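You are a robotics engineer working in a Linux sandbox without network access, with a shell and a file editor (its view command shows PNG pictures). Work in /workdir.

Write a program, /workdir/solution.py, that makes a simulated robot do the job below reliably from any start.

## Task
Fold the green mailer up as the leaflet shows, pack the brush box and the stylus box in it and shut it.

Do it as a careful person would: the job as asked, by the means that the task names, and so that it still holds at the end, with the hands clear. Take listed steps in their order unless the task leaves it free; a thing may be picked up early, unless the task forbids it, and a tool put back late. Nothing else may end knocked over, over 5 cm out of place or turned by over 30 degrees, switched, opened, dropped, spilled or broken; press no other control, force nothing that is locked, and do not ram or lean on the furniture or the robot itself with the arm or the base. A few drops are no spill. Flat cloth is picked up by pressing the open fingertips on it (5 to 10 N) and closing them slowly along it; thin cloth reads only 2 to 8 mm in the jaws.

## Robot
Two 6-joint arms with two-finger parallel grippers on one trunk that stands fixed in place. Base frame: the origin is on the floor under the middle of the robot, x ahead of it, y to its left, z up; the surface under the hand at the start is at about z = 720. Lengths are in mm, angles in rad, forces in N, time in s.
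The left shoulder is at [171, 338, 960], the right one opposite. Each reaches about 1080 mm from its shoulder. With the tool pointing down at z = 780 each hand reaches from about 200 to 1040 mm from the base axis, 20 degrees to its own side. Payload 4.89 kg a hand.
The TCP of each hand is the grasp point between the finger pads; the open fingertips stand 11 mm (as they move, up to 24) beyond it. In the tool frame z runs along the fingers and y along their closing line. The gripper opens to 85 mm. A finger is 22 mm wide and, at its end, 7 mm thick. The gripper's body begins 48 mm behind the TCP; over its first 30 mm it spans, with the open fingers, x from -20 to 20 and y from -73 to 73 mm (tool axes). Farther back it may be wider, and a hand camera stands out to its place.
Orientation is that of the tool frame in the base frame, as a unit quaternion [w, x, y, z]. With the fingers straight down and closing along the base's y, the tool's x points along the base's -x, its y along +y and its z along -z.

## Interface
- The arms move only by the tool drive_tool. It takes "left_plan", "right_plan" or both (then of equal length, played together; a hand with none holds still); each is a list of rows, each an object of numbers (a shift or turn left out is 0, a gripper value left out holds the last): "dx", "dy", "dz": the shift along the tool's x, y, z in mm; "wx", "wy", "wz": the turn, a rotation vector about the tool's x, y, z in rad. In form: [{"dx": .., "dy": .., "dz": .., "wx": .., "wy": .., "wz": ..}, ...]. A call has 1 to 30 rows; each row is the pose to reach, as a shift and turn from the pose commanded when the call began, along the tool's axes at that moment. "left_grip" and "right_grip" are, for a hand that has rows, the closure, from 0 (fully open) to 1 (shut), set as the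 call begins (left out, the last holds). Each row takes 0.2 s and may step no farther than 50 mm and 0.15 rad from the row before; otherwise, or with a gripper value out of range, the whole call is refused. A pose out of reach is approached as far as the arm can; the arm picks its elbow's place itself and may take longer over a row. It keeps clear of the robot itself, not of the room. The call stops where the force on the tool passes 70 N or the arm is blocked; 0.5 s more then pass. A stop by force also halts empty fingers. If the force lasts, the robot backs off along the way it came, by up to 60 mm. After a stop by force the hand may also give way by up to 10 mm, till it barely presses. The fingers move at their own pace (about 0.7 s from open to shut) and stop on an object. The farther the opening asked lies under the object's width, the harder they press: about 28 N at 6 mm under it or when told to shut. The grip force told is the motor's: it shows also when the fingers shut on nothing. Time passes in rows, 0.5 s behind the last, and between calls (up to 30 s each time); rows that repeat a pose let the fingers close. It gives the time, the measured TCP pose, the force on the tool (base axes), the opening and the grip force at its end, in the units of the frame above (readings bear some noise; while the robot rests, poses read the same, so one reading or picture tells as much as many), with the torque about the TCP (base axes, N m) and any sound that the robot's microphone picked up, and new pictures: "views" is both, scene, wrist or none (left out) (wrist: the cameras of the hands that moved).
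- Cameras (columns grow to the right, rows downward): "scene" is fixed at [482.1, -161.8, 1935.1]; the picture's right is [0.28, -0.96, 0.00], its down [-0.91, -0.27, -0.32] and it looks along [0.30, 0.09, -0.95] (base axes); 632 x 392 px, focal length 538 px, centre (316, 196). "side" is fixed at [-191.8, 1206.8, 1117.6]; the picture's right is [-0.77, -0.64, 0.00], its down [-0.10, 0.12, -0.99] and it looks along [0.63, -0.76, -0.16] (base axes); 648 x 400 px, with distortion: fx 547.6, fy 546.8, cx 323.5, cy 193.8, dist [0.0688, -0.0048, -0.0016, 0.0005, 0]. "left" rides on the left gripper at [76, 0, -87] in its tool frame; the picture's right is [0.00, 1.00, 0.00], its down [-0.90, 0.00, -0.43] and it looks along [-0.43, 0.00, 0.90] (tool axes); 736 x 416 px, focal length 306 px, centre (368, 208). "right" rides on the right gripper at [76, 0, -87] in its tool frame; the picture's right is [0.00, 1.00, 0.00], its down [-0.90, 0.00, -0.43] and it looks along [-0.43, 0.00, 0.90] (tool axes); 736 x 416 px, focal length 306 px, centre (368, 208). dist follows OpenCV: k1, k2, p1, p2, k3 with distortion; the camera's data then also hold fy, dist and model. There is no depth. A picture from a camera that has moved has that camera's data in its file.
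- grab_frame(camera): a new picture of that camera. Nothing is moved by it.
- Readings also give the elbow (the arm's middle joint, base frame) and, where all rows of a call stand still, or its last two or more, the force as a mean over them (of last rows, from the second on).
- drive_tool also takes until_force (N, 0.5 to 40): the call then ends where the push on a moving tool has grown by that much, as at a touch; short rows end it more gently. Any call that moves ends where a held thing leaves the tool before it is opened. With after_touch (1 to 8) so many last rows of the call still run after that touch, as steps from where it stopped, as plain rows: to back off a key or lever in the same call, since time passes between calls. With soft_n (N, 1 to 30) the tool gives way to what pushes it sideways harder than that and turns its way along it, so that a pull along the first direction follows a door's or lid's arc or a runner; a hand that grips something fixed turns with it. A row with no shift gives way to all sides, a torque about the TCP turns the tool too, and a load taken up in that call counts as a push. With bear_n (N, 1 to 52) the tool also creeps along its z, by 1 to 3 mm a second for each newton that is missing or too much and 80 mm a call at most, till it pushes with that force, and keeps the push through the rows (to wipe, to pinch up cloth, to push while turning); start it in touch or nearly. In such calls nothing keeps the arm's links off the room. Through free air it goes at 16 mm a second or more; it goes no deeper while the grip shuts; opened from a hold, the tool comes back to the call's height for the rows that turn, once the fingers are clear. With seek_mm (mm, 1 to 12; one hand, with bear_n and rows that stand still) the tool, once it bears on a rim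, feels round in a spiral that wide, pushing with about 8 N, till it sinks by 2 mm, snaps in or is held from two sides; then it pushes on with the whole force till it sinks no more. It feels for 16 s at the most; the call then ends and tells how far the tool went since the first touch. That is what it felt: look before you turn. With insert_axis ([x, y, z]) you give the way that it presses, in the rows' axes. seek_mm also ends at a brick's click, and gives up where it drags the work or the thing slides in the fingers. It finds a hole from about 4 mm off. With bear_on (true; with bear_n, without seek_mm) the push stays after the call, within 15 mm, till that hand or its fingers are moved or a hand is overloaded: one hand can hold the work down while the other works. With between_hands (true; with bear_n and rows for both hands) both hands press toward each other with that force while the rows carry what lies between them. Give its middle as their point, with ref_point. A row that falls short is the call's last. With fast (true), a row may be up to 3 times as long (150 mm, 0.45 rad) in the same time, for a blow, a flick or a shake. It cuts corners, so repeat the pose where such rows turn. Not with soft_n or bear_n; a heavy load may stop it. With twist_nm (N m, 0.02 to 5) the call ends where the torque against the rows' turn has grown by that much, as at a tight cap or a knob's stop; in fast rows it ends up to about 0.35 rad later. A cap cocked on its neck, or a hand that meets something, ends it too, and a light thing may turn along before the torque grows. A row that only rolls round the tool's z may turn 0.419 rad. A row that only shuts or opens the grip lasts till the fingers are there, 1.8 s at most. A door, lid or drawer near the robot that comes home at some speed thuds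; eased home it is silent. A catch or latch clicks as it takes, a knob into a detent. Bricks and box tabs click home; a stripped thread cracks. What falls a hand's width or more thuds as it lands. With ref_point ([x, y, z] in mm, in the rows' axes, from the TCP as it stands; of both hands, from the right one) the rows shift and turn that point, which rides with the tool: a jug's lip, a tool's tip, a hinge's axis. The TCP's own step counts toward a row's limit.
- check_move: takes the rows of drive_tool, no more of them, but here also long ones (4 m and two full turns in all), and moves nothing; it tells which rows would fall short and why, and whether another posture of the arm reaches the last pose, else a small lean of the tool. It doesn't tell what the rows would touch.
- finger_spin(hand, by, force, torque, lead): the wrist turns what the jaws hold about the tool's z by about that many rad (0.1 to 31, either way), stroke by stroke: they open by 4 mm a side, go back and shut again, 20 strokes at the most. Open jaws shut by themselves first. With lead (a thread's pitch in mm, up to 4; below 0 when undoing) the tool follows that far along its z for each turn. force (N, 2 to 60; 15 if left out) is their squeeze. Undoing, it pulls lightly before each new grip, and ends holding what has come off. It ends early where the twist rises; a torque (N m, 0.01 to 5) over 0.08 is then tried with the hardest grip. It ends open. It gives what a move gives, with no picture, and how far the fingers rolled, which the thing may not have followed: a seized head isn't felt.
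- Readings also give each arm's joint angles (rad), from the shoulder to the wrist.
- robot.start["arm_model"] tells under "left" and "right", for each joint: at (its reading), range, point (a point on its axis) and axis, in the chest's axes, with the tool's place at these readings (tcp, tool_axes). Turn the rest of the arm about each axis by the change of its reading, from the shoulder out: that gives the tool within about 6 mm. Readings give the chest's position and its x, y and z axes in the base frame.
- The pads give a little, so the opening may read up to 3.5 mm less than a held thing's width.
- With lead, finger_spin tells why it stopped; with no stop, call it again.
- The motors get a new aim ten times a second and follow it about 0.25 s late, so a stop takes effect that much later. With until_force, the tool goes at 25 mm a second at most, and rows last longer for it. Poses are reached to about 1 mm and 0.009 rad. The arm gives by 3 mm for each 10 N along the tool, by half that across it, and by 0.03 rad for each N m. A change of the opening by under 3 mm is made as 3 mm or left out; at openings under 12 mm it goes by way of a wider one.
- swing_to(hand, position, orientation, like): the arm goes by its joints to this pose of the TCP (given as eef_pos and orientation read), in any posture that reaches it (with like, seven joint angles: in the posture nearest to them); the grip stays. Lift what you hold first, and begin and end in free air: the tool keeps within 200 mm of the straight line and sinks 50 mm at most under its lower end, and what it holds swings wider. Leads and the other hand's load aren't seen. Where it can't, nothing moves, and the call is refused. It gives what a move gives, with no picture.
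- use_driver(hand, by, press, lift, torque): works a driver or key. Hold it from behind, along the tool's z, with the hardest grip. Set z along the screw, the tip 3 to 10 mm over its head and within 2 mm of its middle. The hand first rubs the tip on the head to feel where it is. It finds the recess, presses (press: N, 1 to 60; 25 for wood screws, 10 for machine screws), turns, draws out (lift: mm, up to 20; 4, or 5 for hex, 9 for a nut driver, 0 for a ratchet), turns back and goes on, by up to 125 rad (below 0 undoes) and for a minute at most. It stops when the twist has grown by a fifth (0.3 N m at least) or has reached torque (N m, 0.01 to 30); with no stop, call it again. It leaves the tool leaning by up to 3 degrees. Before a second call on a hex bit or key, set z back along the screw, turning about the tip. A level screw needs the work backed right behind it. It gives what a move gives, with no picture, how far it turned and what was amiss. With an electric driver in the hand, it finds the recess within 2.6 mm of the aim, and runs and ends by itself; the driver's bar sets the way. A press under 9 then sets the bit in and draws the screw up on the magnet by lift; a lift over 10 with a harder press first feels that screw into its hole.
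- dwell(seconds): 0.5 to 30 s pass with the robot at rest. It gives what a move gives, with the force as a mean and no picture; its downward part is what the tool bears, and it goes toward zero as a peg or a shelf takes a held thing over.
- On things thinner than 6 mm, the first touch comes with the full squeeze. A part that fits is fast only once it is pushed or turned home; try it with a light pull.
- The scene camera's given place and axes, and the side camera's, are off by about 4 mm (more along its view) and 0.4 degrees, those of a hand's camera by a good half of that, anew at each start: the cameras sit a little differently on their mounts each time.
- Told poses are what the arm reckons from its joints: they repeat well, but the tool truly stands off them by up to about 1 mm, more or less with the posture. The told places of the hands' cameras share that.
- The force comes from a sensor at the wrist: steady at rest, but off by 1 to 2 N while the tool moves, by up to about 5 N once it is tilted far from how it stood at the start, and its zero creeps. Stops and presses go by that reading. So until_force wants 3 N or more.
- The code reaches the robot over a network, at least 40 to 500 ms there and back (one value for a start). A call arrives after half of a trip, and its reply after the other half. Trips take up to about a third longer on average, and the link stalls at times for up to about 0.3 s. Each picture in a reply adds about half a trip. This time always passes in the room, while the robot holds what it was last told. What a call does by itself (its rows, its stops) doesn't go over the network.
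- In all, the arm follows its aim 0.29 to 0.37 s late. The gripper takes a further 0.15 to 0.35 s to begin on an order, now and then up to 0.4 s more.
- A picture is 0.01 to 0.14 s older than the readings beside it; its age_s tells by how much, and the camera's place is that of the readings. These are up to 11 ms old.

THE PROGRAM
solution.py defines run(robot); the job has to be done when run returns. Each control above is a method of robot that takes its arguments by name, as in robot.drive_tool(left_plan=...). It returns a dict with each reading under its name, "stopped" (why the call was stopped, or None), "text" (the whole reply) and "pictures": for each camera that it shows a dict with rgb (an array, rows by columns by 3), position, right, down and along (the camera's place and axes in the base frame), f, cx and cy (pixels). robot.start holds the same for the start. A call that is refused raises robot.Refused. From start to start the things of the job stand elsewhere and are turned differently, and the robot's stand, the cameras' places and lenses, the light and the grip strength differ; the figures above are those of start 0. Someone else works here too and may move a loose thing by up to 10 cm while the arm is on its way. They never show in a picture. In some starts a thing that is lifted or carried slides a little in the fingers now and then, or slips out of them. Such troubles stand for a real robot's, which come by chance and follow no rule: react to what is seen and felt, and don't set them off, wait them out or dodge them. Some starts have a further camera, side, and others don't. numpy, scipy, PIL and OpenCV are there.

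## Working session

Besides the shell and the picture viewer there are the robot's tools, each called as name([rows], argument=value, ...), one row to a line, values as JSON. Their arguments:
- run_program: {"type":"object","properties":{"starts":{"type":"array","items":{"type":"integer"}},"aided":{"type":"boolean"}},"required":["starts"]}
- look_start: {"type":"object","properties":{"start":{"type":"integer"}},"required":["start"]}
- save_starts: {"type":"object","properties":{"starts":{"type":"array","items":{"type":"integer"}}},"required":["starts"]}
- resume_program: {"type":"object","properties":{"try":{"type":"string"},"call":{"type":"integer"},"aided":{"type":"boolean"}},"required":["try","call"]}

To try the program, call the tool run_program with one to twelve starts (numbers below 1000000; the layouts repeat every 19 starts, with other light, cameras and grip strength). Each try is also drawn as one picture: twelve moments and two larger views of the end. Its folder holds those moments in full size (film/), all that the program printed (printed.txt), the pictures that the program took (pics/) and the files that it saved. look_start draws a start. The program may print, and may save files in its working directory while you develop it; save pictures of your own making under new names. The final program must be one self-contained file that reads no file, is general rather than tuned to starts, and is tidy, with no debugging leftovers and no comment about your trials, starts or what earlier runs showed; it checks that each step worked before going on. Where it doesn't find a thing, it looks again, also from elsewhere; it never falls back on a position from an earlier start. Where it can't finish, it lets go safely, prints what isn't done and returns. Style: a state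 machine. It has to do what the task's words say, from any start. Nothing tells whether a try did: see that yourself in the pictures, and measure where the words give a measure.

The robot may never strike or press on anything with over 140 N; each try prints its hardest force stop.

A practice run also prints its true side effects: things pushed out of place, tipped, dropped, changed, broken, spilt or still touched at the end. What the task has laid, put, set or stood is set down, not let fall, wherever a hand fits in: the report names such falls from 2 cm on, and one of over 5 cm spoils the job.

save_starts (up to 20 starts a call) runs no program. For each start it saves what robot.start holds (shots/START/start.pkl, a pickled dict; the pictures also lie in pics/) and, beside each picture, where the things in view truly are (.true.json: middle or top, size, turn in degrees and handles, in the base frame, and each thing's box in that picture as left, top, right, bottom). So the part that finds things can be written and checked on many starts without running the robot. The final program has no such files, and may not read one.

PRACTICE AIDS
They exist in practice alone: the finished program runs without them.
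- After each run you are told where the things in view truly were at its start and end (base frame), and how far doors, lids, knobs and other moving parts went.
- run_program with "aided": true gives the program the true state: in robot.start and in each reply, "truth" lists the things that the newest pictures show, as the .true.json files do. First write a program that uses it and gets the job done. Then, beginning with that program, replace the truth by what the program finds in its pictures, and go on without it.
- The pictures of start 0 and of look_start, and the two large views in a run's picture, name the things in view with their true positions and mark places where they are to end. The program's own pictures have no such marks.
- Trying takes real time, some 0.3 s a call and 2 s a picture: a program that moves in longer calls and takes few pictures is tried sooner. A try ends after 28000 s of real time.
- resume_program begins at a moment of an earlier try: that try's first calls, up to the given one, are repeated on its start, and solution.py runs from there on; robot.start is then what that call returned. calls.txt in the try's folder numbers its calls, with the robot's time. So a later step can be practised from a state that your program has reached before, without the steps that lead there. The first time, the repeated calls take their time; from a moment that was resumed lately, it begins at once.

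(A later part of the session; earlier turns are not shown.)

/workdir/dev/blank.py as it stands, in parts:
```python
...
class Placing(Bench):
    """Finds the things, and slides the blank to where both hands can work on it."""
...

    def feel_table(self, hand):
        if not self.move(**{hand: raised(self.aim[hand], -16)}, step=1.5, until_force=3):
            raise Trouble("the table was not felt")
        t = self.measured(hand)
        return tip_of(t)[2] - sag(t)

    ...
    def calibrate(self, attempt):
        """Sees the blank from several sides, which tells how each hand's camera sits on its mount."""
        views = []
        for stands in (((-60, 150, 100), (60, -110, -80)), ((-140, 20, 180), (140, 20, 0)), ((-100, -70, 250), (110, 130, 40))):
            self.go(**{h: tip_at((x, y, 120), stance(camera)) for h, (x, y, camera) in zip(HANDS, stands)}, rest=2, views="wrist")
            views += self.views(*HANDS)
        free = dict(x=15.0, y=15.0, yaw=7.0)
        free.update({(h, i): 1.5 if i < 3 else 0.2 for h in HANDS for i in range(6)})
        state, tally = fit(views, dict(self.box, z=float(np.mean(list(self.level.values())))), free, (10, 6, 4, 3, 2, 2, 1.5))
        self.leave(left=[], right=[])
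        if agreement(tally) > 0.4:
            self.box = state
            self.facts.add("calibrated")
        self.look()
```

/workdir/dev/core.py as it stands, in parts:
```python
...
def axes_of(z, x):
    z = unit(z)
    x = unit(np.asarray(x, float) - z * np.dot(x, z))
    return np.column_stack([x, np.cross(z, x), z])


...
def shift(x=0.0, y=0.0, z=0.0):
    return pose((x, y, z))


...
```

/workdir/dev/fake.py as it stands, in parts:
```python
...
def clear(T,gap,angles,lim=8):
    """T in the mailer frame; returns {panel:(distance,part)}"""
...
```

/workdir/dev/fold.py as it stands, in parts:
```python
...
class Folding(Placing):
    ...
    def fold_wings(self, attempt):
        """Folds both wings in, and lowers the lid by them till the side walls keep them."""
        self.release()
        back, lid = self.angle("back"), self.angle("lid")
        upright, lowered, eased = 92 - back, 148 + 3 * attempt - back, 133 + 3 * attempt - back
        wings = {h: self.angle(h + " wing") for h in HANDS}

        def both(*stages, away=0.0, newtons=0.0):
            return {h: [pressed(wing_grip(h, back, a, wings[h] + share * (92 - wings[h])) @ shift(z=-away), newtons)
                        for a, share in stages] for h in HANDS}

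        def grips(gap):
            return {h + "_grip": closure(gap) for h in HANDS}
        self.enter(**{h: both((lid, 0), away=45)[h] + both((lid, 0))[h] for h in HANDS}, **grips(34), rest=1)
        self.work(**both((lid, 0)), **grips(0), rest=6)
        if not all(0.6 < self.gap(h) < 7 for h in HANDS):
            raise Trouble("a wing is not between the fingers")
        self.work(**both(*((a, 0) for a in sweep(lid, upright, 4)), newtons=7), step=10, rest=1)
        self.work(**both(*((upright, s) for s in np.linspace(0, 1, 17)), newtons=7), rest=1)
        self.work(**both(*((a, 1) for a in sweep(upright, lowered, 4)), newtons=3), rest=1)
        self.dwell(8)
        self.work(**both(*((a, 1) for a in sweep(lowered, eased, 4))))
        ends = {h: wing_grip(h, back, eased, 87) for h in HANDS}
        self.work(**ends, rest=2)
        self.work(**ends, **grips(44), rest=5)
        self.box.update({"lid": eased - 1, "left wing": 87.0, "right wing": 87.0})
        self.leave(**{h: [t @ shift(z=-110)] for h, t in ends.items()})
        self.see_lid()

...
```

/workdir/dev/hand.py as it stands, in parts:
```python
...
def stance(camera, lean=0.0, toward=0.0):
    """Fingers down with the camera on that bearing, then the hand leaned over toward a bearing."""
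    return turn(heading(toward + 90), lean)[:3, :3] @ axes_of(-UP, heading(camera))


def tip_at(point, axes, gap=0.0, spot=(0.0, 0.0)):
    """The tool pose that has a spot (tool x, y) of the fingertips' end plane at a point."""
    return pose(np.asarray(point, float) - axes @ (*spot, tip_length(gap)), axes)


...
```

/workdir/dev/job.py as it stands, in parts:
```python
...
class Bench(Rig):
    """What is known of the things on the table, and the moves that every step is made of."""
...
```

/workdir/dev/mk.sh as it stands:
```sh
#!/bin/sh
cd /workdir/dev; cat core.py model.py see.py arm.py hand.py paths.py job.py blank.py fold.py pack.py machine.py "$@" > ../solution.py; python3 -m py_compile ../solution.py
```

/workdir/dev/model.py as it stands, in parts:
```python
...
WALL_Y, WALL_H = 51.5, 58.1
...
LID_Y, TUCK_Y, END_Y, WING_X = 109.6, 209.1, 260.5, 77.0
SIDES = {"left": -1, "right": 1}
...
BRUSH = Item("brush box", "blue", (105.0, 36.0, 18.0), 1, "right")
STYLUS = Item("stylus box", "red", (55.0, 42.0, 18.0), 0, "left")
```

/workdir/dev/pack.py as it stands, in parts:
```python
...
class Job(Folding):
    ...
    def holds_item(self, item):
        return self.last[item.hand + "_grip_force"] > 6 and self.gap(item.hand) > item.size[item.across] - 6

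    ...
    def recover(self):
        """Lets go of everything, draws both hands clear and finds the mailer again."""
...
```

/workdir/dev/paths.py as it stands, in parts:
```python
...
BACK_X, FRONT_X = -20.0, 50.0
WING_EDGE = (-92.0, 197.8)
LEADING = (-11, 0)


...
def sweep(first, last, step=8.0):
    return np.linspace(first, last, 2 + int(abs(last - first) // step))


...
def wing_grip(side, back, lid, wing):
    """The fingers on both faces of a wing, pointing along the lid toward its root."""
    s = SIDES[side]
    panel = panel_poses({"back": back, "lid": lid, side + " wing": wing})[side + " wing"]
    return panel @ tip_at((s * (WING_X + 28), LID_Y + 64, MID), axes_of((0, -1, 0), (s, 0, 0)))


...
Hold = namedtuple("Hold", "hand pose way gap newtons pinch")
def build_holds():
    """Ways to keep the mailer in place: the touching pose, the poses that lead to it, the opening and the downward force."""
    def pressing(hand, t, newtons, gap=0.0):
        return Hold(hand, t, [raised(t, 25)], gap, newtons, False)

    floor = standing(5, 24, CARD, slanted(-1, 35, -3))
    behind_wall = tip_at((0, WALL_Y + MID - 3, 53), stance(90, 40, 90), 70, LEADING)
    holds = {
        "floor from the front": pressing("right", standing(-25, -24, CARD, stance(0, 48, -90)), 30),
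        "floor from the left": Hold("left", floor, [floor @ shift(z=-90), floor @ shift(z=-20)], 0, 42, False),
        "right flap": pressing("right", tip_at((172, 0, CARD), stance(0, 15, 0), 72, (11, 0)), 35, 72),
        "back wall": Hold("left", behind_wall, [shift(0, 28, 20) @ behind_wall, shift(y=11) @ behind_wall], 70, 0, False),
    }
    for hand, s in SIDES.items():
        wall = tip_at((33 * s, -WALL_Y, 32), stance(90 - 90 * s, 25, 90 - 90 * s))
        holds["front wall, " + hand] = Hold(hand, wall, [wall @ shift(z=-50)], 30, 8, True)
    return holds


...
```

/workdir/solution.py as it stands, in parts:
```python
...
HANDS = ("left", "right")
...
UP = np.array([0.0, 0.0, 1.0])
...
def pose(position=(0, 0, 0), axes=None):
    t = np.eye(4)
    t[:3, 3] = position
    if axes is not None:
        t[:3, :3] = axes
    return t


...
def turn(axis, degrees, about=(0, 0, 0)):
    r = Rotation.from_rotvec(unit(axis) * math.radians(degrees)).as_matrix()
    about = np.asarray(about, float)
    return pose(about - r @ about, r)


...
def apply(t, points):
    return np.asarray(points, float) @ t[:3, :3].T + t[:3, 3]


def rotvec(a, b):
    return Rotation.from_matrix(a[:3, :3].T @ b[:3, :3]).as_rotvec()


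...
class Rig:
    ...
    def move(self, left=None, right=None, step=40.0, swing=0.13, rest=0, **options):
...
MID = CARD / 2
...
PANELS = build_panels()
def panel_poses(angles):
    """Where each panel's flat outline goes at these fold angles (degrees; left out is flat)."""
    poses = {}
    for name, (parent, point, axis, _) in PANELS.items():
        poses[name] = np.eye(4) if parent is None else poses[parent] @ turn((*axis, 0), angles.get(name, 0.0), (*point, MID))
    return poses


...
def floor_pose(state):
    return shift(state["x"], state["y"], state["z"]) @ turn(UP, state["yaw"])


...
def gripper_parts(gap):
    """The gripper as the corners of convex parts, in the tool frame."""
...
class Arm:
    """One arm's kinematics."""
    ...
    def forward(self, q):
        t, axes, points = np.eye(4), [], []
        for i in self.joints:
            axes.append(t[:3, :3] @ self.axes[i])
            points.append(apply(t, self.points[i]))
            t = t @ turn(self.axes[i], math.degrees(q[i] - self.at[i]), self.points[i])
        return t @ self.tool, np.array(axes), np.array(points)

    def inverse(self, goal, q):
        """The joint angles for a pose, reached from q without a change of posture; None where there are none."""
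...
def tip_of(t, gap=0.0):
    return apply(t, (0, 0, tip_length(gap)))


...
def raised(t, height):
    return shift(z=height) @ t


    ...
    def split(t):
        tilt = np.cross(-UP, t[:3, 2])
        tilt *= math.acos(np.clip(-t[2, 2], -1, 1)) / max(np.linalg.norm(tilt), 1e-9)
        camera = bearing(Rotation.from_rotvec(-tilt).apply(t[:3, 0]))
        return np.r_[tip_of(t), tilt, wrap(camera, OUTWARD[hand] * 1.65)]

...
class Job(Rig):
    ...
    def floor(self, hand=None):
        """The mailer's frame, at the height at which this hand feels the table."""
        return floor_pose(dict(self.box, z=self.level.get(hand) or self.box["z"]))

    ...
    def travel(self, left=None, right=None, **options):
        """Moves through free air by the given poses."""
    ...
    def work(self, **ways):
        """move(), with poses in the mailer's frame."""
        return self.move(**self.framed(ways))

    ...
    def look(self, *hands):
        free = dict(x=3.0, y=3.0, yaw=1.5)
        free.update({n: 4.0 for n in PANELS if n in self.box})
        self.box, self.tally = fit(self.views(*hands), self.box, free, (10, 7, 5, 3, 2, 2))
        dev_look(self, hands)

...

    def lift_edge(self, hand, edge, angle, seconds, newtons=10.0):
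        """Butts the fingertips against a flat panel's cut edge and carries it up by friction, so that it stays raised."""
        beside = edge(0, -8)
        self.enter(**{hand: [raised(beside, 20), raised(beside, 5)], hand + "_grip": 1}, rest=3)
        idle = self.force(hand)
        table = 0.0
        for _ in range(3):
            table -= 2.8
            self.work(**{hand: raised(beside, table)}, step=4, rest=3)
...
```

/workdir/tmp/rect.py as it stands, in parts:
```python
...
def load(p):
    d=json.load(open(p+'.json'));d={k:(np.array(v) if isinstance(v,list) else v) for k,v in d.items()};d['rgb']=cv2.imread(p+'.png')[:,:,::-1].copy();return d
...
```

```bash
cd /workdir/dev && cat dry.py dbg.py st7.py fake.py ld.py mont.py; ls ../runs | tail -5; ls ../shots ../tmp
```

```text
# kinematic dry run of solution.py: catches code errors, row limits, unreachable rows and near misses in travel()
import sys,pickle,io,contextlib
exec(open('/workdir/solution.py').read())
exec(open('/workdir/dev/fake.py').read())
R=Rotation
S=pickle.load(open(f'/workdir/shots/{os.environ.get("ST",7) if "os" in globals() else 7}/start.pkl','rb'))
err=lambda *a:sys.stderr.write(' '.join(map(str,a))+'\n')
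def fit(views,state,free,reaches=None):return dict(state),{n:(10,10) for n in PANELS}
CUR=[None,None]
_tr=Job.travel
def _travel(s,*a,**k):
    import traceback
    CUR[:]=s,[f.lineno for f in traceback.extract_stack() if f.name not in('go','_travel','<module>')][-1]
    try:return _tr(s,*a,**k)
    finally:CUR[0]=None
Job.travel=_travel
Job.press=lambda s,h,t,n=0:s.work(**{h:t})
class Dry:
    class Refused(Exception):pass
    def __init__(s):
        s.start=S;s.r=dict(S);s.t=0;s.n=0
        s.arms=ARMS
        s.q={h:np.array(S[h+'_joint angles']) for h in s.arms}
        s.T={h:pose(S[h+'_eef_pos'],R.from_quat(np.roll(S[h+'_orientation'],-1)).as_matrix()) for h in s.arms}
        for h in s.T:s.r[h+'_finger_gap']=0.
    def out(s,**k):
        r=dict(s.r,time_s=s.t,stopped=None,text='',pictures={});r.update(k)
        for h,T in s.T.items():
            r[h+'_eef_pos']=list(T[:3,3]);r[h+'_orientation']=list(np.roll(R.from_matrix(T[:3,:3]).as_quat(),1));r[h+'_joint angles']=list(s.q[h])
            low=apply(T,gripper_parts(r[h+'_finger_gap'])[0])[:,2].min()
            r[h+'_wrist_force']=[0,0,max(0,722-low)*2.7]
            if -3<low-719.5<1.2:r[h+"_wrist_force"]=T[:3,0]*22+(0,0,5)
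        return r
    def drive_tool(s,**k):
        s.n+=1;n=0;log={}
        for h in s.T:
            rows=k.get(h+'_plan')
            if not rows:continue
            assert 1<=len(rows)<=30 and n in(0,len(rows));n=len(rows);a=s.T[h];p=a;bad=0;log[h]=[]
            if h+'_grip' in k:assert 0<=k[h+'_grip']<=1;s.r[h+'_finger_gap']=85*(1-k[h+'_grip'])
            for w in rows:
                b=a@pose([w.get(x,0) for x in('dx','dy','dz')],R.from_rotvec([w.get(x,0) for x in('wx','wy','wz')]).as_matrix())
                assert np.linalg.norm(b[:3,3]-p[:3,3])<=50 and np.linalg.norm(rotvec(p,b))<=.15
                q=s.arms[h].inverse(b,s.q[h]);p=b;log[h].append(b)
                if q is None:bad+=1
                else:
                    s.q[h]=q;z4=s.arms[h].forward(q)[2][3][2]
                    if z4<835:err(f'call {s.n} {h}: forearm end at {z4:.0f}')
            if bad:err(f'call {s.n} {h}: {bad}/{n} rows out of reach, end {p[:3,3].round()} q {s.q[h].round(1)}')
            s.T[h]=p
        if CUR[0]:
            g=CUR[0];Mi=np.linalg.inv(g.floor());worst={}
            for i in range(n):
                P={h:Mi@(log[h][i] if h in log else s.T[h]) for h in s.T};gp={h:s.r[h+'_finger_gap'] for h in s.T}
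                for h in log:
                    for nm,(d,part) in clear(P[h],gp[h],g.box,5).items():
                        if nm not in('table','floor') or d<-1.5:worst[h,nm]=min(worst.get((h,nm),(99,)),(round(d),part,i))
                if np.linalg.norm(P['left'][:3,3]-P['right'][:3,3])<330:
                    d,part=hh(P['left'],gp['left'],P['right'],gp['right'])
                    if d<20:worst['HH']=min(worst.get('HH',(99,)),(round(d),part,i))
            if worst:err(f'call {s.n} line {CUR[1]} rows {n}:',worst)
        s.t+=.2*n+.9
        return s.out(stopped='touch' if 'until_force' in k else None)
    def grab_frame(s,camera):return s.out(pictures={camera:S['pictures'][camera]})
    def dwell(s,seconds):s.t+=seconds;return s.out()
d=Dry()
with contextlib.redirect_stdout(sys.stdout if len(sys.argv)>1 else io.StringIO()):run(d)
print('dry ok',d.n,'calls',round(d.t),'s')
np.set_printoptions(precision=1, suppress=True, linewidth=200)
SHORT = {"front wall": "F", "back wall": "B", "left front ear": "lfe", "right front ear": "rfe", "left back ear": "lbe", "right back ear": "rbe", "left outer wall": "lo", "right outer wall": "ro", "left wall top": "lt", "right wall top": "rt", "left inner wall": "li", "right inner wall": "ri", "lid": "lid", "tuck flap": "tuck", "left lid wing": "lw", "right lid wing": "rw"}
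def truth_of(r):
    t = r.get("truth") or []
    if isinstance(t, dict): t = t.get("things", [])
    return {x["name"]: x for x in t}
def tstr(r):
    T = truth_of(r); s = ""
    if "green mailer" in T: m = T["green mailer"]; s += f"M{[round(x) for x in m['centre']]} yaw{m['yaw']:.0f} t{m['tilt']} "
    return s + " ".join(f"{v}={T['green mailer '+k]['now']:.0f}" for k, v in SHORT.items() if "green mailer " + k in T and abs(T['green mailer '+k]['now']) > 0.7)
def true_M(r):
    m = truth_of(r)["green mailer"]
    return shift(m["centre"][0], m["centre"][1], 720) @ turn(UP, m["yaw"])
def show(g, tag, hands=HANDS, M=None, tip=24):
    s = f"[{g.last['time_s']:.0f}] {tag}:"
    Mi = np.eye(4) if M is None else np.linalg.inv(M)
    for h in hands:
        s += f" {h[0].upper()} p{apply(Mi @ g.measured(h), [0,0,tip])} f{Mi[:3,:3] @ g.force(h)} g{g.gap(h):.1f}"
    if g.last.get("stopped"): s += " STOP " + str(g.last["stopped"])[:130]
    for l in g.last["text"].split("\n"):
        if any(w in l for w in ("reach", "sound", "click", "thud", "heard", "short")): s += " | " + l[:150]
    if g.last.get("pictures"): s += "\n      " + tstr(g.last)
    print(s)
def tip(p, z=(0,0,-1), x=(-1,0,0), d=24):
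    A = axes_of(z, x)
    return pose(np.asarray(p, float) - d * A[:, 2], A)
CAM = pose((76,0,-87), axes_of([-0.4315,0,0.9021],[-0.9021,0,-0.4315]))
def campose(c, target, down):
    return pose(c, axes_of(np.array(target,float)-c, down)) @ np.linalg.inv(CAM)
def lean(deg, az):
    a, t = math.radians(az), math.radians(deg)
    return np.array([-math.sin(t)*math.cos(a), -math.sin(t)*math.sin(a), -math.cos(t)])
class Spy:
    def __init__(s, robot):
        s._r = robot; s.start = robot.start; s.Refused = robot.Refused; s._seen = None
    def __getattr__(s, name):
        def call(**k):
            r = getattr(s._r, name)(**k)
            keys = {l.split(":")[0] for l in r["text"].split("\n")}
            known = ("left", "right", "time", "chest", "elbow", "stopped", "picture", "truth", "camera", "taken", "hardest", "stops so")
            for l in r["text"].split("\n"):
                if l.strip() and (not l.startswith(known) or any(w in l for w in ("sound", "click", "thud", "heard"))): print("   >>", name, "%.1f" % r.get("time_s", -1), l[:160])
            return r
        return call
import pickle as _pk
TNAME = {"front": "front wall", "back": "back wall", "lid": "lid", "tuck": "tuck flap"}
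for _s in HANDS:
    TNAME.update({_s + " front ear": _s + " front ear", _s + " back ear": _s + " back ear", _s + " outer": _s + " outer wall", _s + " top": _s + " wall top", _s + " inner": _s + " inner wall", _s + " wing": _s + " lid wing"})
TRUST = True
def true_state(r, old):
    T = truth_of(r); st = {}
    for n, t in TNAME.items():
        if "green mailer " + t in T: st[n] = T["green mailer " + t]["now"]
    if "green mailer" in T:
        m = T["green mailer"]; A = [(0, 0)]; B = [m["centre"][:2]]; P = panel_poses({**old, **st})
        for n, t in TNAME.items():
            if n in st and " ear" not in n and "wing" not in n:
                A.append(apply(P[n], (*PANELS[n][1], MID))[:2]); B.append(T["green mailer " + t]["pivot"][:2])
        A, B = np.array(A, float), np.array(B, float); a, b = A - A.mean(0), B - B.mean(0)
        yaw = math.degrees(math.atan2((a[:, 0] * b[:, 1] - a[:, 1] * b[:, 0]).sum(), (a * b).sum())) if len(A) > 3 else m["yaw"]
        c = B.mean(0) - turn(UP, yaw)[:2, :2] @ A.mean(0)
        st.update(x=c[0], y=c[1], yaw=yaw)
    return st
def dev_look(g, hands):
    st = true_state(g.last, g.box)
    if not st: return
    _pk.dump((g.views(*hands), dict(g.box), st), open("look_%04d.pkl" % g.last["time_s"], "wb"))
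    print(f"[{g.last['time_s']:.0f}] look {agreement(g.tally):.2f}", " ".join(f"{SHORT.get(TNAME.get(k), k)}={v:.1f}({g.box.get(k, 0) - v:+.1f})" for k, v in st.items() if k in g.box or abs(v) > 1.5))
    if TRUST: g.box.update({k: v for k, v in st.items() if k in g.box and k in TNAME})
def dev_peek(g, hand):
    txt = g.last["text"]
    r = g.robot.grab_frame(camera="scene")
    T = truth_of(r)
    if LIDPEEK:
        for c in ("left", "right"):
            if not all("green mailer " + k in T for k in ("lid", "tuck flap", "left lid wing")): T.update(truth_of(g.robot.grab_frame(camera=c)))
        T = {k: v for k, v in T.items() if not any(w in k for w in ("ear", "outer", "inner", "wall top"))}
    sh(g, "", [hand]); print("      ", tstr({"truth": list(T.values())}))
def resumed7(robot):
    g = Job(Spy(robot), robot.start["arm_model"])
    g.box = {'x': 685.49, 'y': -16.23, 'z': 719.33, 'yaw': -53.33}
    for c, e in (('left', (-1.07,1.48,0.99,0.006,-0.236,0.129)), ('right', (0.92,-2.56,-1.48,-0.09,-0.132,-0.063))):
        g.box.update({(c, i): v for i, v in enumerate(e)})
    g.level = {'left': 719.78, 'right': 718.88}
    return g
def sh(g, tag, hands=HANDS):
    show(g, tag, hands, g.floor())
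SLOW = False
LIDPEEK = True
# kinematic stand-in for the robot: records every row, checks reach and clearances
import pickle,sys
from scipy.spatial import ConvexHull,cKDTree
_pts={}
def gripper_points(gap):
    k=round(gap)
    if k not in _pts:
        P=[];N=[]
        for i,part in enumerate(gripper_parts(gap)):
            H=ConvexHull(part);sp=2.5 if i<10 and i%5<3 else 6
            for a,b,c in part[H.simplices]:
                n=int(max(np.linalg.norm(a-b),np.linalg.norm(a-c),np.linalg.norm(b-c))/sp)+1
                u,v=np.meshgrid(np.arange(n+1)/n,np.arange(n+1)/n);m=u+v<=1+1e-9
                q=a+u[m,None]*(b-a)+v[m,None]*(c-a);P.append(q);N+=[i]*len(q)
        P=np.vstack(P);_,ix=np.unique(np.round(P/2),axis=0,return_index=True);_pts[k]=(P[ix],np.array(N)[ix])
    return _pts[k]
PART=['pad','back','foll','link','inlink']*2+['palm','body','wrist','block','cam','brk']
PD=[cv2.distanceTransform((~m).astype('u1'),cv2.DIST_L2,5)/2 for m in PANEL_MASKS]
def clear(T,gap,angles,lim=8):
    """T in the mailer frame; returns {panel:(distance,part)}"""
    P,N=gripper_points(gap);P=apply(T,P);out={}
    i=P[:,2].argmin()
    if P[i,2]<lim:out['table']=(P[i,2],PART[N[i]])
    for (n,t),D in zip(panel_poses(angles).items(),PD):
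        q=(P-t[:3,3])@t[:3,:3];c=np.clip(q[:,:2]*2+600.5,0,1199).astype(int)
        d=np.hypot(D[c[:,1],c[:,0]],np.maximum(abs(q[:,2]-MID)-MID,0));i=d.argmin()
        if d[i]<lim:
            parts=sorted({PART[j] for j in N[d<max(d[i]+0.5,1.5)]});out[n]=(d[i],'+'.join(parts))
    return out
def hh(Ta,ga,Tb,gb):
    A,NA=gripper_points(ga);B,NB=gripper_points(gb);d,j=cKDTree(apply(Tb,B)).query(apply(Ta,A[::2]));i=d.argmin();return d[i],PART[NA[::2][i]]+'/'+PART[NB[j[i]]]
class _Inv:
    def inverse(self, goal, q):
        """The joint angles for a pose, reached from q without a change of posture; None where there are none."""
        q = np.array(q, float)
        for _ in range(40):
            t, axes, points = self.forward(q)
            miss = np.r_[(goal[:3, 3] - t[:3, 3]) / 300, t[:3, :3] @ rotvec(t, goal)]
            if np.linalg.norm(miss) < 2e-3:
                return q
            slopes = np.vstack([np.cross(axes, t[:3, 3] - points).T / 300, axes.T])
            change = np.linalg.solve(slopes.T @ slopes + 1e-3 * np.eye(6), slopes.T @ miss)
            q[self.joints] += change * min(1.0, 0.4 / abs(change).max())
            q = np.clip(q, *self.range.T)
        return None
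Arm.inverse=_Inv.inverse
S0=pickle.load(open('/workdir/shots/7/start.pkl','rb'))
ARMS={h:Arm(S0['arm_model'][h],np.array(S0['chest position'])) for h in HANDS}
WORK=shift(680,-20,720)@turn(UP,WORK_YAW)
def ik(h,T):
    q=np.array(S0[h+'_joint angles']);a=ARMS[h].forward(q)[0];prev=a
    for w in passage(h,a,WORK@T):
        for s in(.5,1):
            q2=ARMS[h].inverse(blend(prev,w,s),q)
            if q2 is not None:q=q2
        prev=w
    return q2
def report(tag,angles,L=None,R=None,gl=0,gr=0,lim=8):
    s=tag+':'
    for h,T,g in(('left',L,gl),('right',R,gr)):
        if T is None:continue
        q=ik(h,T);s+=f" {h[0].upper()}["+('NOIK' if q is None else f"e{q[3]:.2f} w{q[4]:.1f} {q[5]:.1f} {q[6]:.1f}")+'] '+' '.join(f"{n}:{d:.0f}({p})" for n,(d,p) in clear(T,g,angles,lim).items())
    if L is not None and R is not None:s+=' HH %.0f %s'%hh(L,gl,R,gr)
    print(s)
def draw(angles,hands,az,el,size=330,scale=0.9,c=(0,20,90),tag=''):
    v=heading(az)*math.cos(math.radians(el))+UP*math.sin(math.radians(el));r=heading(az+90);u=np.cross(v,r)
    polys=[]
    for n,t in panel_poses(angles).items():
        polys.append((apply(t,outline(n)),np.array([60,160,60])*(0.5+0.5*abs(t[:3,2]@unit([.3,.5,.8])))))
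    for (T,g),col in zip(hands,((200,120,60),(60,120,200))):
        if T is None:continue
        for part in gripper_parts(g):
            H=ConvexHull(part)
            for s,e in zip(H.simplices,H.equations):polys.append((apply(T,part[s]),np.array(col)*(0.5+0.5*abs(T[:3,:3]@e[:3]@unit([.3,.5,.8])))))
    im=np.full((size,size,3),235,'u1');Z=np.full((size,size),-1e9);gx,gy=np.meshgrid(np.arange(size),np.arange(size))
    for P,col in polys:
        P=P-c;q=np.c_[size/2+scale*P@r,size/2-scale*P@u];m=np.zeros((size,size),'u1');cv2.fillPoly(m,[np.round(q).astype('i4')],1);m=m>0
        if not m.any():continue
        k=np.linalg.lstsq(np.c_[q,np.ones(len(q))],P@v,rcond=None)[0];z=np.clip(k[0]*gx[m]+k[1]*gy[m]+k[2],(P@v).min(),(P@v).max());w=z>Z[m]
        iy,ix=gy[m][w],gx[m][w];Z[iy,ix]=z[w];im[iy,ix]=col
    cv2.putText(im,tag,(3,14),0,.5,(0,0,0));return im
def sheet(ims,cols,f='/workdir/tmp/a.png'):
    ims=list(ims)
    while len(ims)%cols:ims.append(ims[0]*0)
    cv2.imwrite(f,np.vstack([np.hstack(ims[i:i+cols]) for i in range(0,len(ims),cols)]))
import os
exec(''.join(open(f'/workdir/dev/{n}.py').read() for n in('core','model','see','arm','hand','paths','job','blank','fold','pack','machine','fake')))
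np.set_printoptions(precision=1, suppress=True, linewidth=200)
import sys,cv2,numpy as np,glob,os
# usage: mont.py run cols scale name1 name2 ...   (name may have :x0,y0,x1,y1 crop)
run=sorted(glob.glob(f'/workdir/runs/{int(sys.argv[1]):03d}_*'))[0];cols=int(sys.argv[2]);sc=float(sys.argv[3])
ims=[]
for n in sys.argv[4:]:
    n,_,c=n.partition(':')
    fs=sorted(glob.glob(f'{run}/pics/{n}.png')+glob.glob(f'{run}/{n}.png'))
    for f in fs:
        im=cv2.imread(f)
        if f.endswith(('left.png','right.png')): im=cv2.rotate(im,cv2.ROTATE_180)
        if c: x0,y0,x1,y1=map(int,c.split(','));im=im[y0:y1,x0:x1]
        im=cv2.resize(im,None,fx=sc,fy=sc,interpolation=cv2.INTER_CUBIC if sc>1 else cv2.INTER_AREA)
        im=(255*(im/255.)**0.8).astype('u1')
        cv2.putText(im,os.path.basename(f)[:-4],(3,14),0,.5,(0,255,255),1);ims.append(im)
H=max(i.shape[0] for i in ims);W=max(i.shape[1] for i in ims)
ims=[cv2.copyMakeBorder(i,0,H-i.shape[0],0,W-i.shape[1],0) for i in ims]
while len(ims)%cols:ims.append(ims[0]*0)
cv2.imwrite('/workdir/tmp/a.png',np.vstack([np.hstack(ims[i:i+cols]) for i in range(0,len(ims),cols)]))
030_start7
031_start7
032_start7
033_start7
034_start7
../shots:
0
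1
10
11
12
13
14
15
16
17
18
2
3
4
5
6
7
8
9

../tmp:
a.png
b.png
base0.py
bp.py
c.png
col.py
edge.py
m.py
m2.py
ov0.png
ov1.png
ov2.png
ov3.png
pk.py
plan.py
r2.py
rect.py
t1.py
t10.py
t11.py
t2.py
t3.py
t4.py
t5.py
t6.py
t7.py
t8.py
t9.py
```

```bash
cd /workdir/dev && mkdir -p old/e && mv e?.py dbg.py st7.py old/e/ && cat > log.py <<'EOF'


# ================================================================ development wrapper
import pickle as _pk, base64 as _b64, traceback as _tb, time as _time
np.set_printoptions(precision=1, suppress=True, linewidth=200)
RESUME, STOP_AT, HOOK = None, None, None
TNAME = {"front": "front wall", "back": "back wall", "lid": "lid", "tuck": "tuck flap"}
SHORT = {"front": "F", "back": "B"}
for _s in HANDS:
    TNAME.update({_s + " front ear": _s + " front ear", _s + " back ear": _s + " back ear", _s + " outer": _s + " outer wall", _s + " top": _s + " wall top", _s + " inner": _s + " inner wall", _s + " wing": _s + " lid wing"})
    SHORT.update({_s + " " + n: _s[0] + k for n, k in (("front ear", "fe"), ("back ear", "be"), ("outer", "o"), ("top", "t"), ("inner", "i"), ("wing", "w"))})
def truth_of(r):
    t = r.get("truth") or []
    if isinstance(t, dict): t = t.get("things", [])
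    return {x["name"]: x for x in t}
def true_state(T, old):
    st = {}
    for n, t in TNAME.items():
        if "green mailer " + t in T: st[n] = T["green mailer " + t]["now"]
    if "green mailer" in T:
        m = T["green mailer"]; A = [(0, 0)]; B = [m["centre"][:2]]; P = panel_poses({**old, **st})
        for n, t in TNAME.items():
            if n in st and " ear" not in n and "wing" not in n:
                A.append(apply(P[n], (*PANELS[n][1], MID))[:2]); B.append(T["green mailer " + t]["pivot"][:2])
        A, B = np.array(A, float), np.array(B, float); a, b = A - A.mean(0), B - B.mean(0)
        yaw = math.degrees(math.atan2((a[:, 0] * b[:, 1] - a[:, 1] * b[:, 0]).sum(), (a * b).sum())) if len(A) > 3 else m["yaw"]
        c = B.mean(0) - turn(UP, yaw)[:2, :2] @ A.mean(0)
        st.update(x=c[0], y=c[1], yaw=yaw, tilt=m.get("tilt", 0))
    return st
def _out(*a):
    with open("trace.txt", "a") as f: print(*a, file=f)
class Spy:
    def __init__(s, robot, n=0):
        s._r = robot; s.start = robot.start; s.Refused = robot.Refused; s.n = n; s.job = None; s.T = truth_of(robot.start); s.t = robot.start.get("time_s", 0); s.fmax = 0
    def __getattr__(s, name):
        def call(**k):
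            where = "<".join("%s:%d" % (f.name, f.lineno) for f in _tb.extract_stack()[::-1] if f.name not in ("call", "move", "go", "work", "travel", "run", "<module>", "dwell", "_look") and "solution" in f.filename)[:60]
            try: r = getattr(s._r, name)(**k)
            except s.Refused as e:
                _out("REFUSED", name, e); s.n += 1; raise
            s.n += 1; s.t = r.get("time_s", s.t)
            if name != "grab_frame": s.T = {}
            s.T.update(truth_of(r))
            line = "%d t%.1f %s" % (s.n, s.t, where)
            if name != "grab_frame" and s.job:
                for h in HANDS:
                    Mi = np.linalg.inv(s.job.floor(h)); w, x, y, z = r[h + "_orientation"]; g = r[h + "_finger_gap"]
                    T = pose(r[h + "_eef_pos"], Rotation.from_quat([x, y, z, w]).as_matrix()); F = Mi[:3, :3] @ r[h + "_wrist_force"]; s.fmax = max(s.fmax, np.linalg.norm(F))
                    if h + "_plan" in k or np.linalg.norm(F) > 4: line += " %s%s p%s f%s g%.1f" % (h[0].upper(), len(k.get(h + "_plan", ())), tip_of(Mi @ T, min(g, 85)), F, g)
                if r["stopped"]: line += " STOP " + str(r["stopped"])[:110]
                for l in r["text"].split("\n"):
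                    if any(w in l for w in ("reach", "sound", "click", "thud", "heard", "short")): line += " | " + l[:120]
            _out(line)
            return r
        return call
_look0, _views0 = Bench.look, Bench.views
def _views(g, *cameras):
    g.seen = _views0(g, *cameras); g.allseen = getattr(g, "allseen", []) + g.seen
    return g.seen
def tell(g, tag="look"):
    st = true_state(g.robot.T, g.box)
    Mi = np.linalg.inv(floor_pose({**g.box, **st}))
    s = "  %s %d: " % (tag, g.robot.n) + " ".join(f"{SHORT.get(k, k)}={v:.0f}({g.box.get(k, 0) - v:+.{int(k in ('x', 'y', 'yaw'))}f})" for k, v in st.items() if (k in g.box and k not in g.settled) or abs(v - g.box.get(k, 0)) > 2.5)
    s += "".join(f" {SHORT.get(k, k)}=?({v:.0f})" for k, v in g.box.items() if k in PANELS and k not in st and k not in g.settled and st)
    if not st: s += " ".join(f"{SHORT.get(k, k)}={v:.0f}" for k, v in g.box.items() if isinstance(k, str) and k not in g.settled)
    for n, x in g.robot.T.items():
        if "brush" in n or "stylus" in n:
            p = apply(Mi, x["centre"])
            if abs(p[0]) < 110 and abs(p[1]) < 80: s += f" {n.split()[-2]}{p} y{x['yaw'] - st.get('yaw', 0):.0f} t{x.get('tilt')}"
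    _out(s); return st
def _look(g, doubts=(), rivals=(), slack=3.0):
    before = dict(g.box); g.allseen = []; c = _time.process_time()
    try: _look0(g, doubts, rivals, slack)
    finally:
        st = tell(g, "look(%.1fs)" % (_time.process_time() - c))
        slim = [{k: v for k, v in w.items() if k not in ("rgb", "green", "evidence", "hidden")} | dict(png=cv2.imencode(".png", w["rgb"])[1], hid=np.packbits(w["hidden"])) for w in g.allseen]
        _pk.dump(dict(views=slim, before=before, after=dict(g.box), truth=st, doubts=dict(doubts), rivals=list(rivals), slack=slack, settled=set(g.settled)), open("look_%04d.pkl" % g.robot.n, "wb"))
Bench.look, Bench.views = _look, _views
KEEP = "box level facts settled held aim items work_place turning_place clicks carried keep stiffness".split()
def _plain(v):
    if isinstance(v, Item): return ("ITEM", v.name)
    if isinstance(v, np.ndarray): return ("ARR", v.tolist())
    if isinstance(v, dict): return ("DICT", [(_plain(a), _plain(b)) for a, b in v.items()])
    if isinstance(v, set): return ("SET", [_plain(a) for a in v])
    return float(v) if isinstance(v, np.floating) else v
def _rich(v):
    if isinstance(v, tuple) and v[0] in ("ITEM", "ARR", "DICT", "SET"):
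        return {"ITEM": lambda x: BRUSH if x == BRUSH.name else STYLUS, "ARR": np.array, "DICT": lambda x: {_rich(a): _rich(b) for a, b in x}, "SET": lambda x: {_rich(a) for a in x}}[v[0]](v[1])
    return v
def run(robot):
    spy = Spy(robot, RESUME["n"] if RESUME else 0)
    job = spy.job = Job(spy)
    states = build_states(job)
    names = [state.name for state in states]
    index, attempts = 0, Counter()
    if RESUME:
        for k, v in RESUME["job"].items(): setattr(job, k, _rich(v))
        index = names.index(RESUME["state"]); attempts.update(RESUME["attempts"])
        if HOOK and HOOK(job): return
    log = []
    while index < len(states):
        state = states[index]
        if state.name == STOP_AT: break
        if state.done():
            index += 1
        elif state.needs and not states[names.index(state.needs)].done():
            index = names.index(state.needs)
        elif attempts[state.name] == state.tries:
            recover(job)
            print("not done:", names[index])
            break
        else:
            with open("states.txt", "a") as f: print(repr(dict(n=spy.n, state=state.name, attempts=dict(attempts), job={k: _plain(getattr(job, k)) for k in KEEP if hasattr(job, k)})), file=f)
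            attempts[state.name] += 1
            _out("== %s #%d call %d t%.0f" % (state.name, attempts[state.name], spy.n, spy.t))
            try:
                state.act(attempts[state.name] - 1)
            except (Trouble, robot.Refused) as trouble:
                print("[%d] %s: %s" % (spy.n, state.name, str(trouble)[:100])); _out("!! %s" % trouble)
                recover(job)
    else:
        print("DONE")
    print("t%.0f fmax%.0f repeats:" % (spy.t, spy.fmax), {k: v for k, v in attempts.items() if v > 1})
EOF
cat > rs.py <<'EOF'
# usage: rs.py RUN CALL|statename[#k] [STOP_AT] [extra files] -> builds solution.py resuming there; prints the call
import sys,glob,subprocess,os
run=sorted(glob.glob(f'/workdir/runs/{int(sys.argv[1]):03d}_*'))[0]
rows=[eval(l) for l in open(run+'/states.txt')]
key,_,k=sys.argv[2].partition('#')
m=[r for r in rows if str(r['n'])==key or r['state']==key][int(k or 1)-1]
open('/workdir/dev/_res.py','w').write('RESUME = %r\nSTOP_AT = %r\n'%(m,sys.argv[3] if len(sys.argv)>3 and sys.argv[3] else None))
subprocess.run(['/workdir/dev/mk.sh','log.py','_res.py',*sys.argv[4:]])
print(os.path.basename(run),m['n'],m['state'])
EOF
cat > dry.py <<'EOF'
# kinematic dry run of solution.py: catches code errors, row limits, unreachable rows and near misses in travel()
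import sys,pickle,io,contextlib,os,json,glob,traceback
exec(''.join(open(f'/workdir/dev/{n}.py').read() for n in('core','model','see','arm','hand','paths','job','blank','fold','pack','machine','fake')))
np.set_printoptions(precision=1, suppress=True, linewidth=200)
R=Rotation
ST=int(sys.argv[1]);QUICK=len(sys.argv)>2
S=pickle.load(open(f'/workdir/shots/{ST}/start.pkl','rb'))
TRUE={}
for f in glob.glob(f'/workdir/shots/{ST}/pics/*.true.json'):
    t=json.load(open(f));t=t.get('things',t) if isinstance(t,dict) else t
    TRUE.update({x['name']:x for x in t})
err=lambda *a:print(*a)
def fit(views,state,free,reaches=None):return dict(state),{n:(10,10) for n in PANELS}
Bench.look=lambda s,*a,**k:None
Bench.measure=lambda s,v,st,*a,**k:(dict(st),1)
_views=Bench.views
Bench.views=lambda s,*c:_views(s,*c) if 'found' not in s.facts else [dict(S['pictures'][k],camera=k) for k in c]
PLACE={i:np.array([*x['centre'][:2],x['yaw']+(0 if x['size'][0]>x['size'][1] else 90)],float) for i in(BRUSH,STYLUS) for n,x in TRUE.items() if i.name in n}
Placing.spot=lambda s,v,i,base=0:PLACE[i].copy() if not base else np.array([*apply(s.floor(),(0,24,0))[:2],s.box['yaw']])
def share_inside(*a):return 1
_sd=Job.set_down
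def _set_down(s,i,t,*a):
    PLACE[i][:2]=tip_of(t)[:2];return _sd(s,i,t,*a)
Job.set_down=_set_down
CUR=[None,None];STATE=['']
_tr=Bench.travel
def _travel(s,*a,**k):
    CUR[:]=s,'<'.join(f.name for f in traceback.extract_stack()[::-1] if f.name not in('go','_travel','<module>','run','act'))
    try:return _tr(s,*a,**k)
    finally:CUR[0]=None
Bench.travel=_travel
def _press(s,h,t,n=0):
    s.work(**{h:t});s.clicks+=STATE[0].startswith('seat')
Bench.press=_press
_bs=build_states
def build_states(job):
    d.job=job
    def wrapd(st):
        def act(a):STATE[0]=st.name;st.act(a)
        return st._replace(act=act)
    return [wrapd(s) for s in _bs(job)]
def seg(a,b,c,e):
    s=np.linspace(0,1,14)[:,None];return np.linalg.norm((a+s*(b-a))[:,None]-(c+s*(e-c))[None],axis=2).min()
class Dry:
    class Refused(Exception):pass
    def __init__(s):
        s.start=S;s.r=dict(S);s.t=0;s.n=0
        s.arms={h:Arm(S['arm_model'][h],np.array(S['chest position'])) for h in HANDS}
        s.q={h:np.array(S[h+'_joint angles']) for h in s.arms}
        s.T={h:pose(S[h+'_eef_pos'],R.from_quat(np.roll(S[h+'_orientation'],-1)).as_matrix()) for h in s.arms}
    def out(s,**k):
        r=dict(s.r,time_s=s.t,stopped=None,text='',pictures={});r.update(k)
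        for h,T in s.T.items():
            r[h+'_eef_pos']=list(T[:3,3]);r[h+'_orientation']=list(np.roll(R.from_matrix(T[:3,:3]).as_quat(),1));r[h+'_joint angles']=list(s.q[h])
            low=apply(T,gripper_parts(r[h+'_finger_gap'])[0])[:,2].min()
            r[h+'_wrist_force']=[0,0,max(0,722-low)*2.7];r[h+'_grip_force']=20
            if any(f.name=='lift_edge' for f in traceback.extract_stack()) and k.get('push'):r[h+"_wrist_force"]=T[:3,0]*22+(0,0,5)
            if r[h+'_finger_gap']==0:r[h+'_finger_gap']=2
        return r
    def links(s,h):
        t,ax,p=s.arms[h].forward(s.q[h]);return [(p[2],p[3],55),(p[3],p[4],50),(p[4],apply(t,(0,0,-200)),52),(apply(t,(0,0,-200)),apply(t,(0,0,-60)),45)]
    def drive_tool(s,**k):
        s.n+=1;n=0;log={};qs={};tag=f'{STATE[0]} call {s.n}'
        for h in s.T:
            rows=k.get(h+'_plan')
            if not rows:continue
            assert 1<=len(rows)<=30 and n in(0,len(rows));n=len(rows);a=s.T[h];p=a;bad=0;log[h]=[];qs[h]=[];low=999
            if h+'_grip' in k:assert 0<=k[h+'_grip']<=1;s.r[h+'_finger_gap']=85*(1-k[h+'_grip'])
            for w in rows:
                b=a@pose([w.get(x,0) for x in('dx','dy','dz')],R.from_rotvec([w.get(x,0) for x in('wx','wy','wz')]).as_matrix())
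                assert np.linalg.norm(b[:3,3]-p[:3,3])<=50 and np.linalg.norm(rotvec(p,b))<=.15
                q=s.arms[h].inverse(b,s.q[h]);p=b;log[h].append(b)
                if q is None:bad+=1
                else:s.q[h]=q;low=min(low,s.arms[h].forward(q)[2][3][2])
                qs[h].append(s.q[h])
            if low<835:err(f'{tag} {h}: forearm end at {low:.0f}')
            if bad:err(f'{tag} {h}: {bad}/{n} rows out of reach, end {p[:3,3].round()} q {s.q[h].round(1)}')
            s.T[h]=p
        near=(999,)
        for i in range(n):
            for h in qs:s.q[h]=qs[h][i]
            near=min(near,min((round(seg(a,b,c,e)-r1-r2),j,m,i) for j,(a,b,r1) in enumerate(s.links('left')) for m,(c,e,r2) in enumerate(s.links('right'))))
        if near[0]<30:err(f'{tag}: arms {near}')
        if CUR[0] and not QUICK:
            g=CUR[0];Mi=np.linalg.inv(g.floor());worst={}
            for i in range(n):
                P={h:Mi@(log[h][i] if h in log else s.T[h]) for h in s.T};gp={h:s.r[h+'_finger_gap'] for h in s.T}
                for h in log:
                    for nm,(dd,part) in clear(P[h],gp[h],g.box,5).items():
                        if nm not in('table','floor') or dd<-1.5:worst[h[0],nm]=min(worst.get((h[0],nm),(99,)),(round(dd),part,i))
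                if np.linalg.norm(P['left'][:3,3]-P['right'][:3,3])<330:
                    dd,part=hh(P['left'],gp['left'],P['right'],gp['right'])
                    if dd<20:worst['HH']=min(worst.get('HH',(99,)),(round(dd),part,i))
            if worst:err(f'{tag} {CUR[1]} rows {n}:',str(worst).replace("'",""))
        s.t+=.2*n+.9
        fr=[f.name for f in traceback.extract_stack()]
        return s.out(stopped='touch' if 'feel_table' in fr else None,push=len(log)==2)
    def grab_frame(s,camera):return s.out(pictures={camera:S['pictures'][camera]})
    def dwell(s,seconds):s.t+=seconds;return s.out()
def _feel(s,h):s.move(**{h:raised(s.aim[h],-8)});return 720.
Placing.feel_table=_feel
d=Dry()
run(d)
print('dry',ST,d.n,'calls',round(d.t),'s')
EOF
./mk.sh log.py && time python3 dry.py 7 2>&1 | cut -c1-260 | head -80
```

```text
place the blank call 10 place_blank rows 30: {HH: (19, block/block, 13)}
lift the lid call 23 right: forearm end at 832
lift the lid call 27 right: forearm end at 832
lift the lid call 30 right: forearm end at 832
fold the front wall call 49: arms (23, 3, 3, 13)
fold the front wall call 50: arms (29, 3, 3, 0)
fold the front wall call 51 leave<fold_wall<fold_front rows 20: {(r, front): (0, pad, 0)}
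roll the left side call 93 enter<roll_side rows 16: {(l, left inner): (0, back+pad, 15)}
roll the right side call 125 enter<roll_side rows 16: {(r, right inner): (0, back+pad, 15)}
fold the wings call 181 right: 8/11 rows out of reach, end [820. -50. 856.] q [ 0.2  1.   0.   0.3  1.1  1.5 -1.8]
fold the wings call 182 right: 7/7 rows out of reach, end [820. -50. 856.] q [ 0.2  1.   0.   0.3  1.1  1.5 -1.8]
fold the wings call 183 right: 4/11 rows out of reach, end [782. -77. 865.] q [ 0.3  0.8  0.   1.1  2.   1.6 -1.9]
fold the tuck call 190 left: 1/25 rows out of reach, end [745.  26. 778.] q [ 0.2  1.2  0.   0.7  1.3  1.1 -2.5]
shut the lid call 205 left: 1/27 rows out of reach, end [ 544.   55. 1033.] q [ 0.4  0.2  0.   1.8  2.1  1.5 -0.1]
the mailer is folded, packed and shut
dry 7 205 calls 681 s
real	1m1.427s
user	1m1.222s
sys	0m0.220s
```

```bash
cd /workdir/dev && python3 - <<'EOF'
import re
p=open('paths.py').read()
p=p.replace('''    """The fingers on both faces of a wing, pointing along the lid toward its root."""
    s = SIDES[side]
    panel = panel_poses({"back": back, "lid": lid, side + " wing": wing})[side + " wing"]
    return panel @ tip_at((s * (WING_X + 28), LID_Y + 64, MID), axes_of((0, -1, 0), (s, 0, 0)))
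''','''    """The fingers on both faces of a wing, pointing along the lid toward its root, but never leaning far back."""
    s = SIDES[side]
    panel = panel_poses({"back": back, "lid": lid, side + " wing": wing})[side + " wing"]
    t = panel @ tip_at((s * (WING_X + 28), LID_Y + 64, MID), axes_of((0, -1, 0), (s, 0, 0)))
    return turn((1, 0, 0), max(0.0, LID_UPRIGHT - 6 - back - lid), tip_of(t)) @ t
''')
p=p.replace('''WING_EDGE = (-92.0, 197.8)
''','''WING_EDGE = (-92.0, 197.8)
LID_UPRIGHT = 92.0
''')
p=p.replace('''"back wall": Hold("left", behind_wall, [shift(0, 28, 20) @ behind_wall, shift(y=11) @ behind_wall], 70, 0, False),''',
'''"back wall": Hold("left", behind_wall, [over_wall, shift(0, 28, 20) @ behind_wall, shift(y=11) @ behind_wall], 70, 0, False),''')
p=p.replace('''    holds = {
''','''    over_wall = tip_at((0, WALL_Y + 55, 120), stance(90, 15, 90), 70)
    holds = {
''')
open('paths.py','w').write(p)
p=open('fold.py').read()
p=p.replace('''        upright, lowered, eased = 92 - back, 148 + 3 * attempt - back, 133 + 3 * attempt - back
''','''        upright, lowered, eased = LID_UPRIGHT - back, 148 + 3 * attempt - back, 133 + 3 * attempt - back
''')
p=p.replace('''**grips(34), rest=1)
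        self.work(**both((lid, 0)), **grips(0), rest=6)
''','''**grips(38), rest=1)
        self.work(**both(*((a, 0) for a in sweep(lid, max(lid, upright)))), step=10)
        lid = max(lid, upright)
        self.work(**both((lid, 0)), **grips(0), rest=6)
''')
open('fold.py','w').write(p)
EOF
for s in 3 10; do (python3 dry.py $s q 2>&1 | cut -c1-200 | grep -v "forearm end at 83" > ../tmp/d$s.txt) & done; wait; cat ../tmp/d3.txt ../tmp/d10.txt
```

```text
calibrate the cameras call 21 right: 2/16 rows out of reach, end [ 724. -173. 1033.] q [ 0.1  0.5  0.   1.2  1.7  1.3 -1.6]
fold the front wall call 49: arms (23, 3, 3, 13)
fold the front wall call 50: arms (29, 3, 3, 0)
the mailer is folded, packed and shut
dry 3 226 calls 729 s
calibrate the cameras call 21 right: 1/16 rows out of reach, end [ 714. -173. 1033.] q [ 0.1  0.5  0.   1.3  1.7  1.3 -1.6]
fold the front wall call 49: arms (23, 3, 3, 13)
fold the front wall call 50: arms (29, 3, 3, 0)
the mailer is folded, packed and shut
dry 10 216 calls 704 s
```

```bash
cd /workdir/dev && python3 - <<'EOF'
p=open('blank.py').read()
p=p.replace("(((-60, 150, 100), (60, -110, -80)), ((-140, 20, 180), (140, 20, 0)), ((-100, -70, 250), (110, 130, 40)))","(((-100, -70, 250), (110, 130, 40)), ((-140, 20, 180), (140, 20, 0)), ((-60, 150, 100), (60, -110, -80)))")
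open('blank.py','w').write(p)
EOF
(for s in 0 1 2 3 4 5 6 8 9; do python3 dry.py $s q 2>&1 | cut -c1-200 | grep -v "forearm end at 83\|front wall.*arms (2"; done > ../tmp/dA.txt) & (for s in 10 11 12 13 14 15 16 17 18; do python3 dry.py $s q 2>&1 | cut -c1-200 | grep -v "forearm end at 83\|front wall.*arms (2"; done > ../tmp/dB.txt) ; wait; cat ../tmp/dA.txt ../tmp/dB.txt | grep -v "^the mailer is"
```

```text
dry 0 216 calls 710 s
dry 1 216 calls 710 s
dry 2 216 calls 713 s
dry 3 226 calls 730 s
dry 4 215 calls 705 s
dry 5 208 calls 689 s
dry 6 207 calls 692 s
dry 8 205 calls 682 s
dry 9 208 calls 679 s
dry 10 216 calls 705 s
dry 11 197 calls 655 s
dry 12 199 calls 666 s
dry 13 205 calls 684 s
dry 14 205 calls 680 s
dry 15 215 calls 705 s
dry 16 206 calls 687 s
dry 17 197 calls 655 s
dry 18 217 calls 712 s
```

```bash
cd /workdir/dev && ./mk.sh log.py
```

```text
(no output)
```

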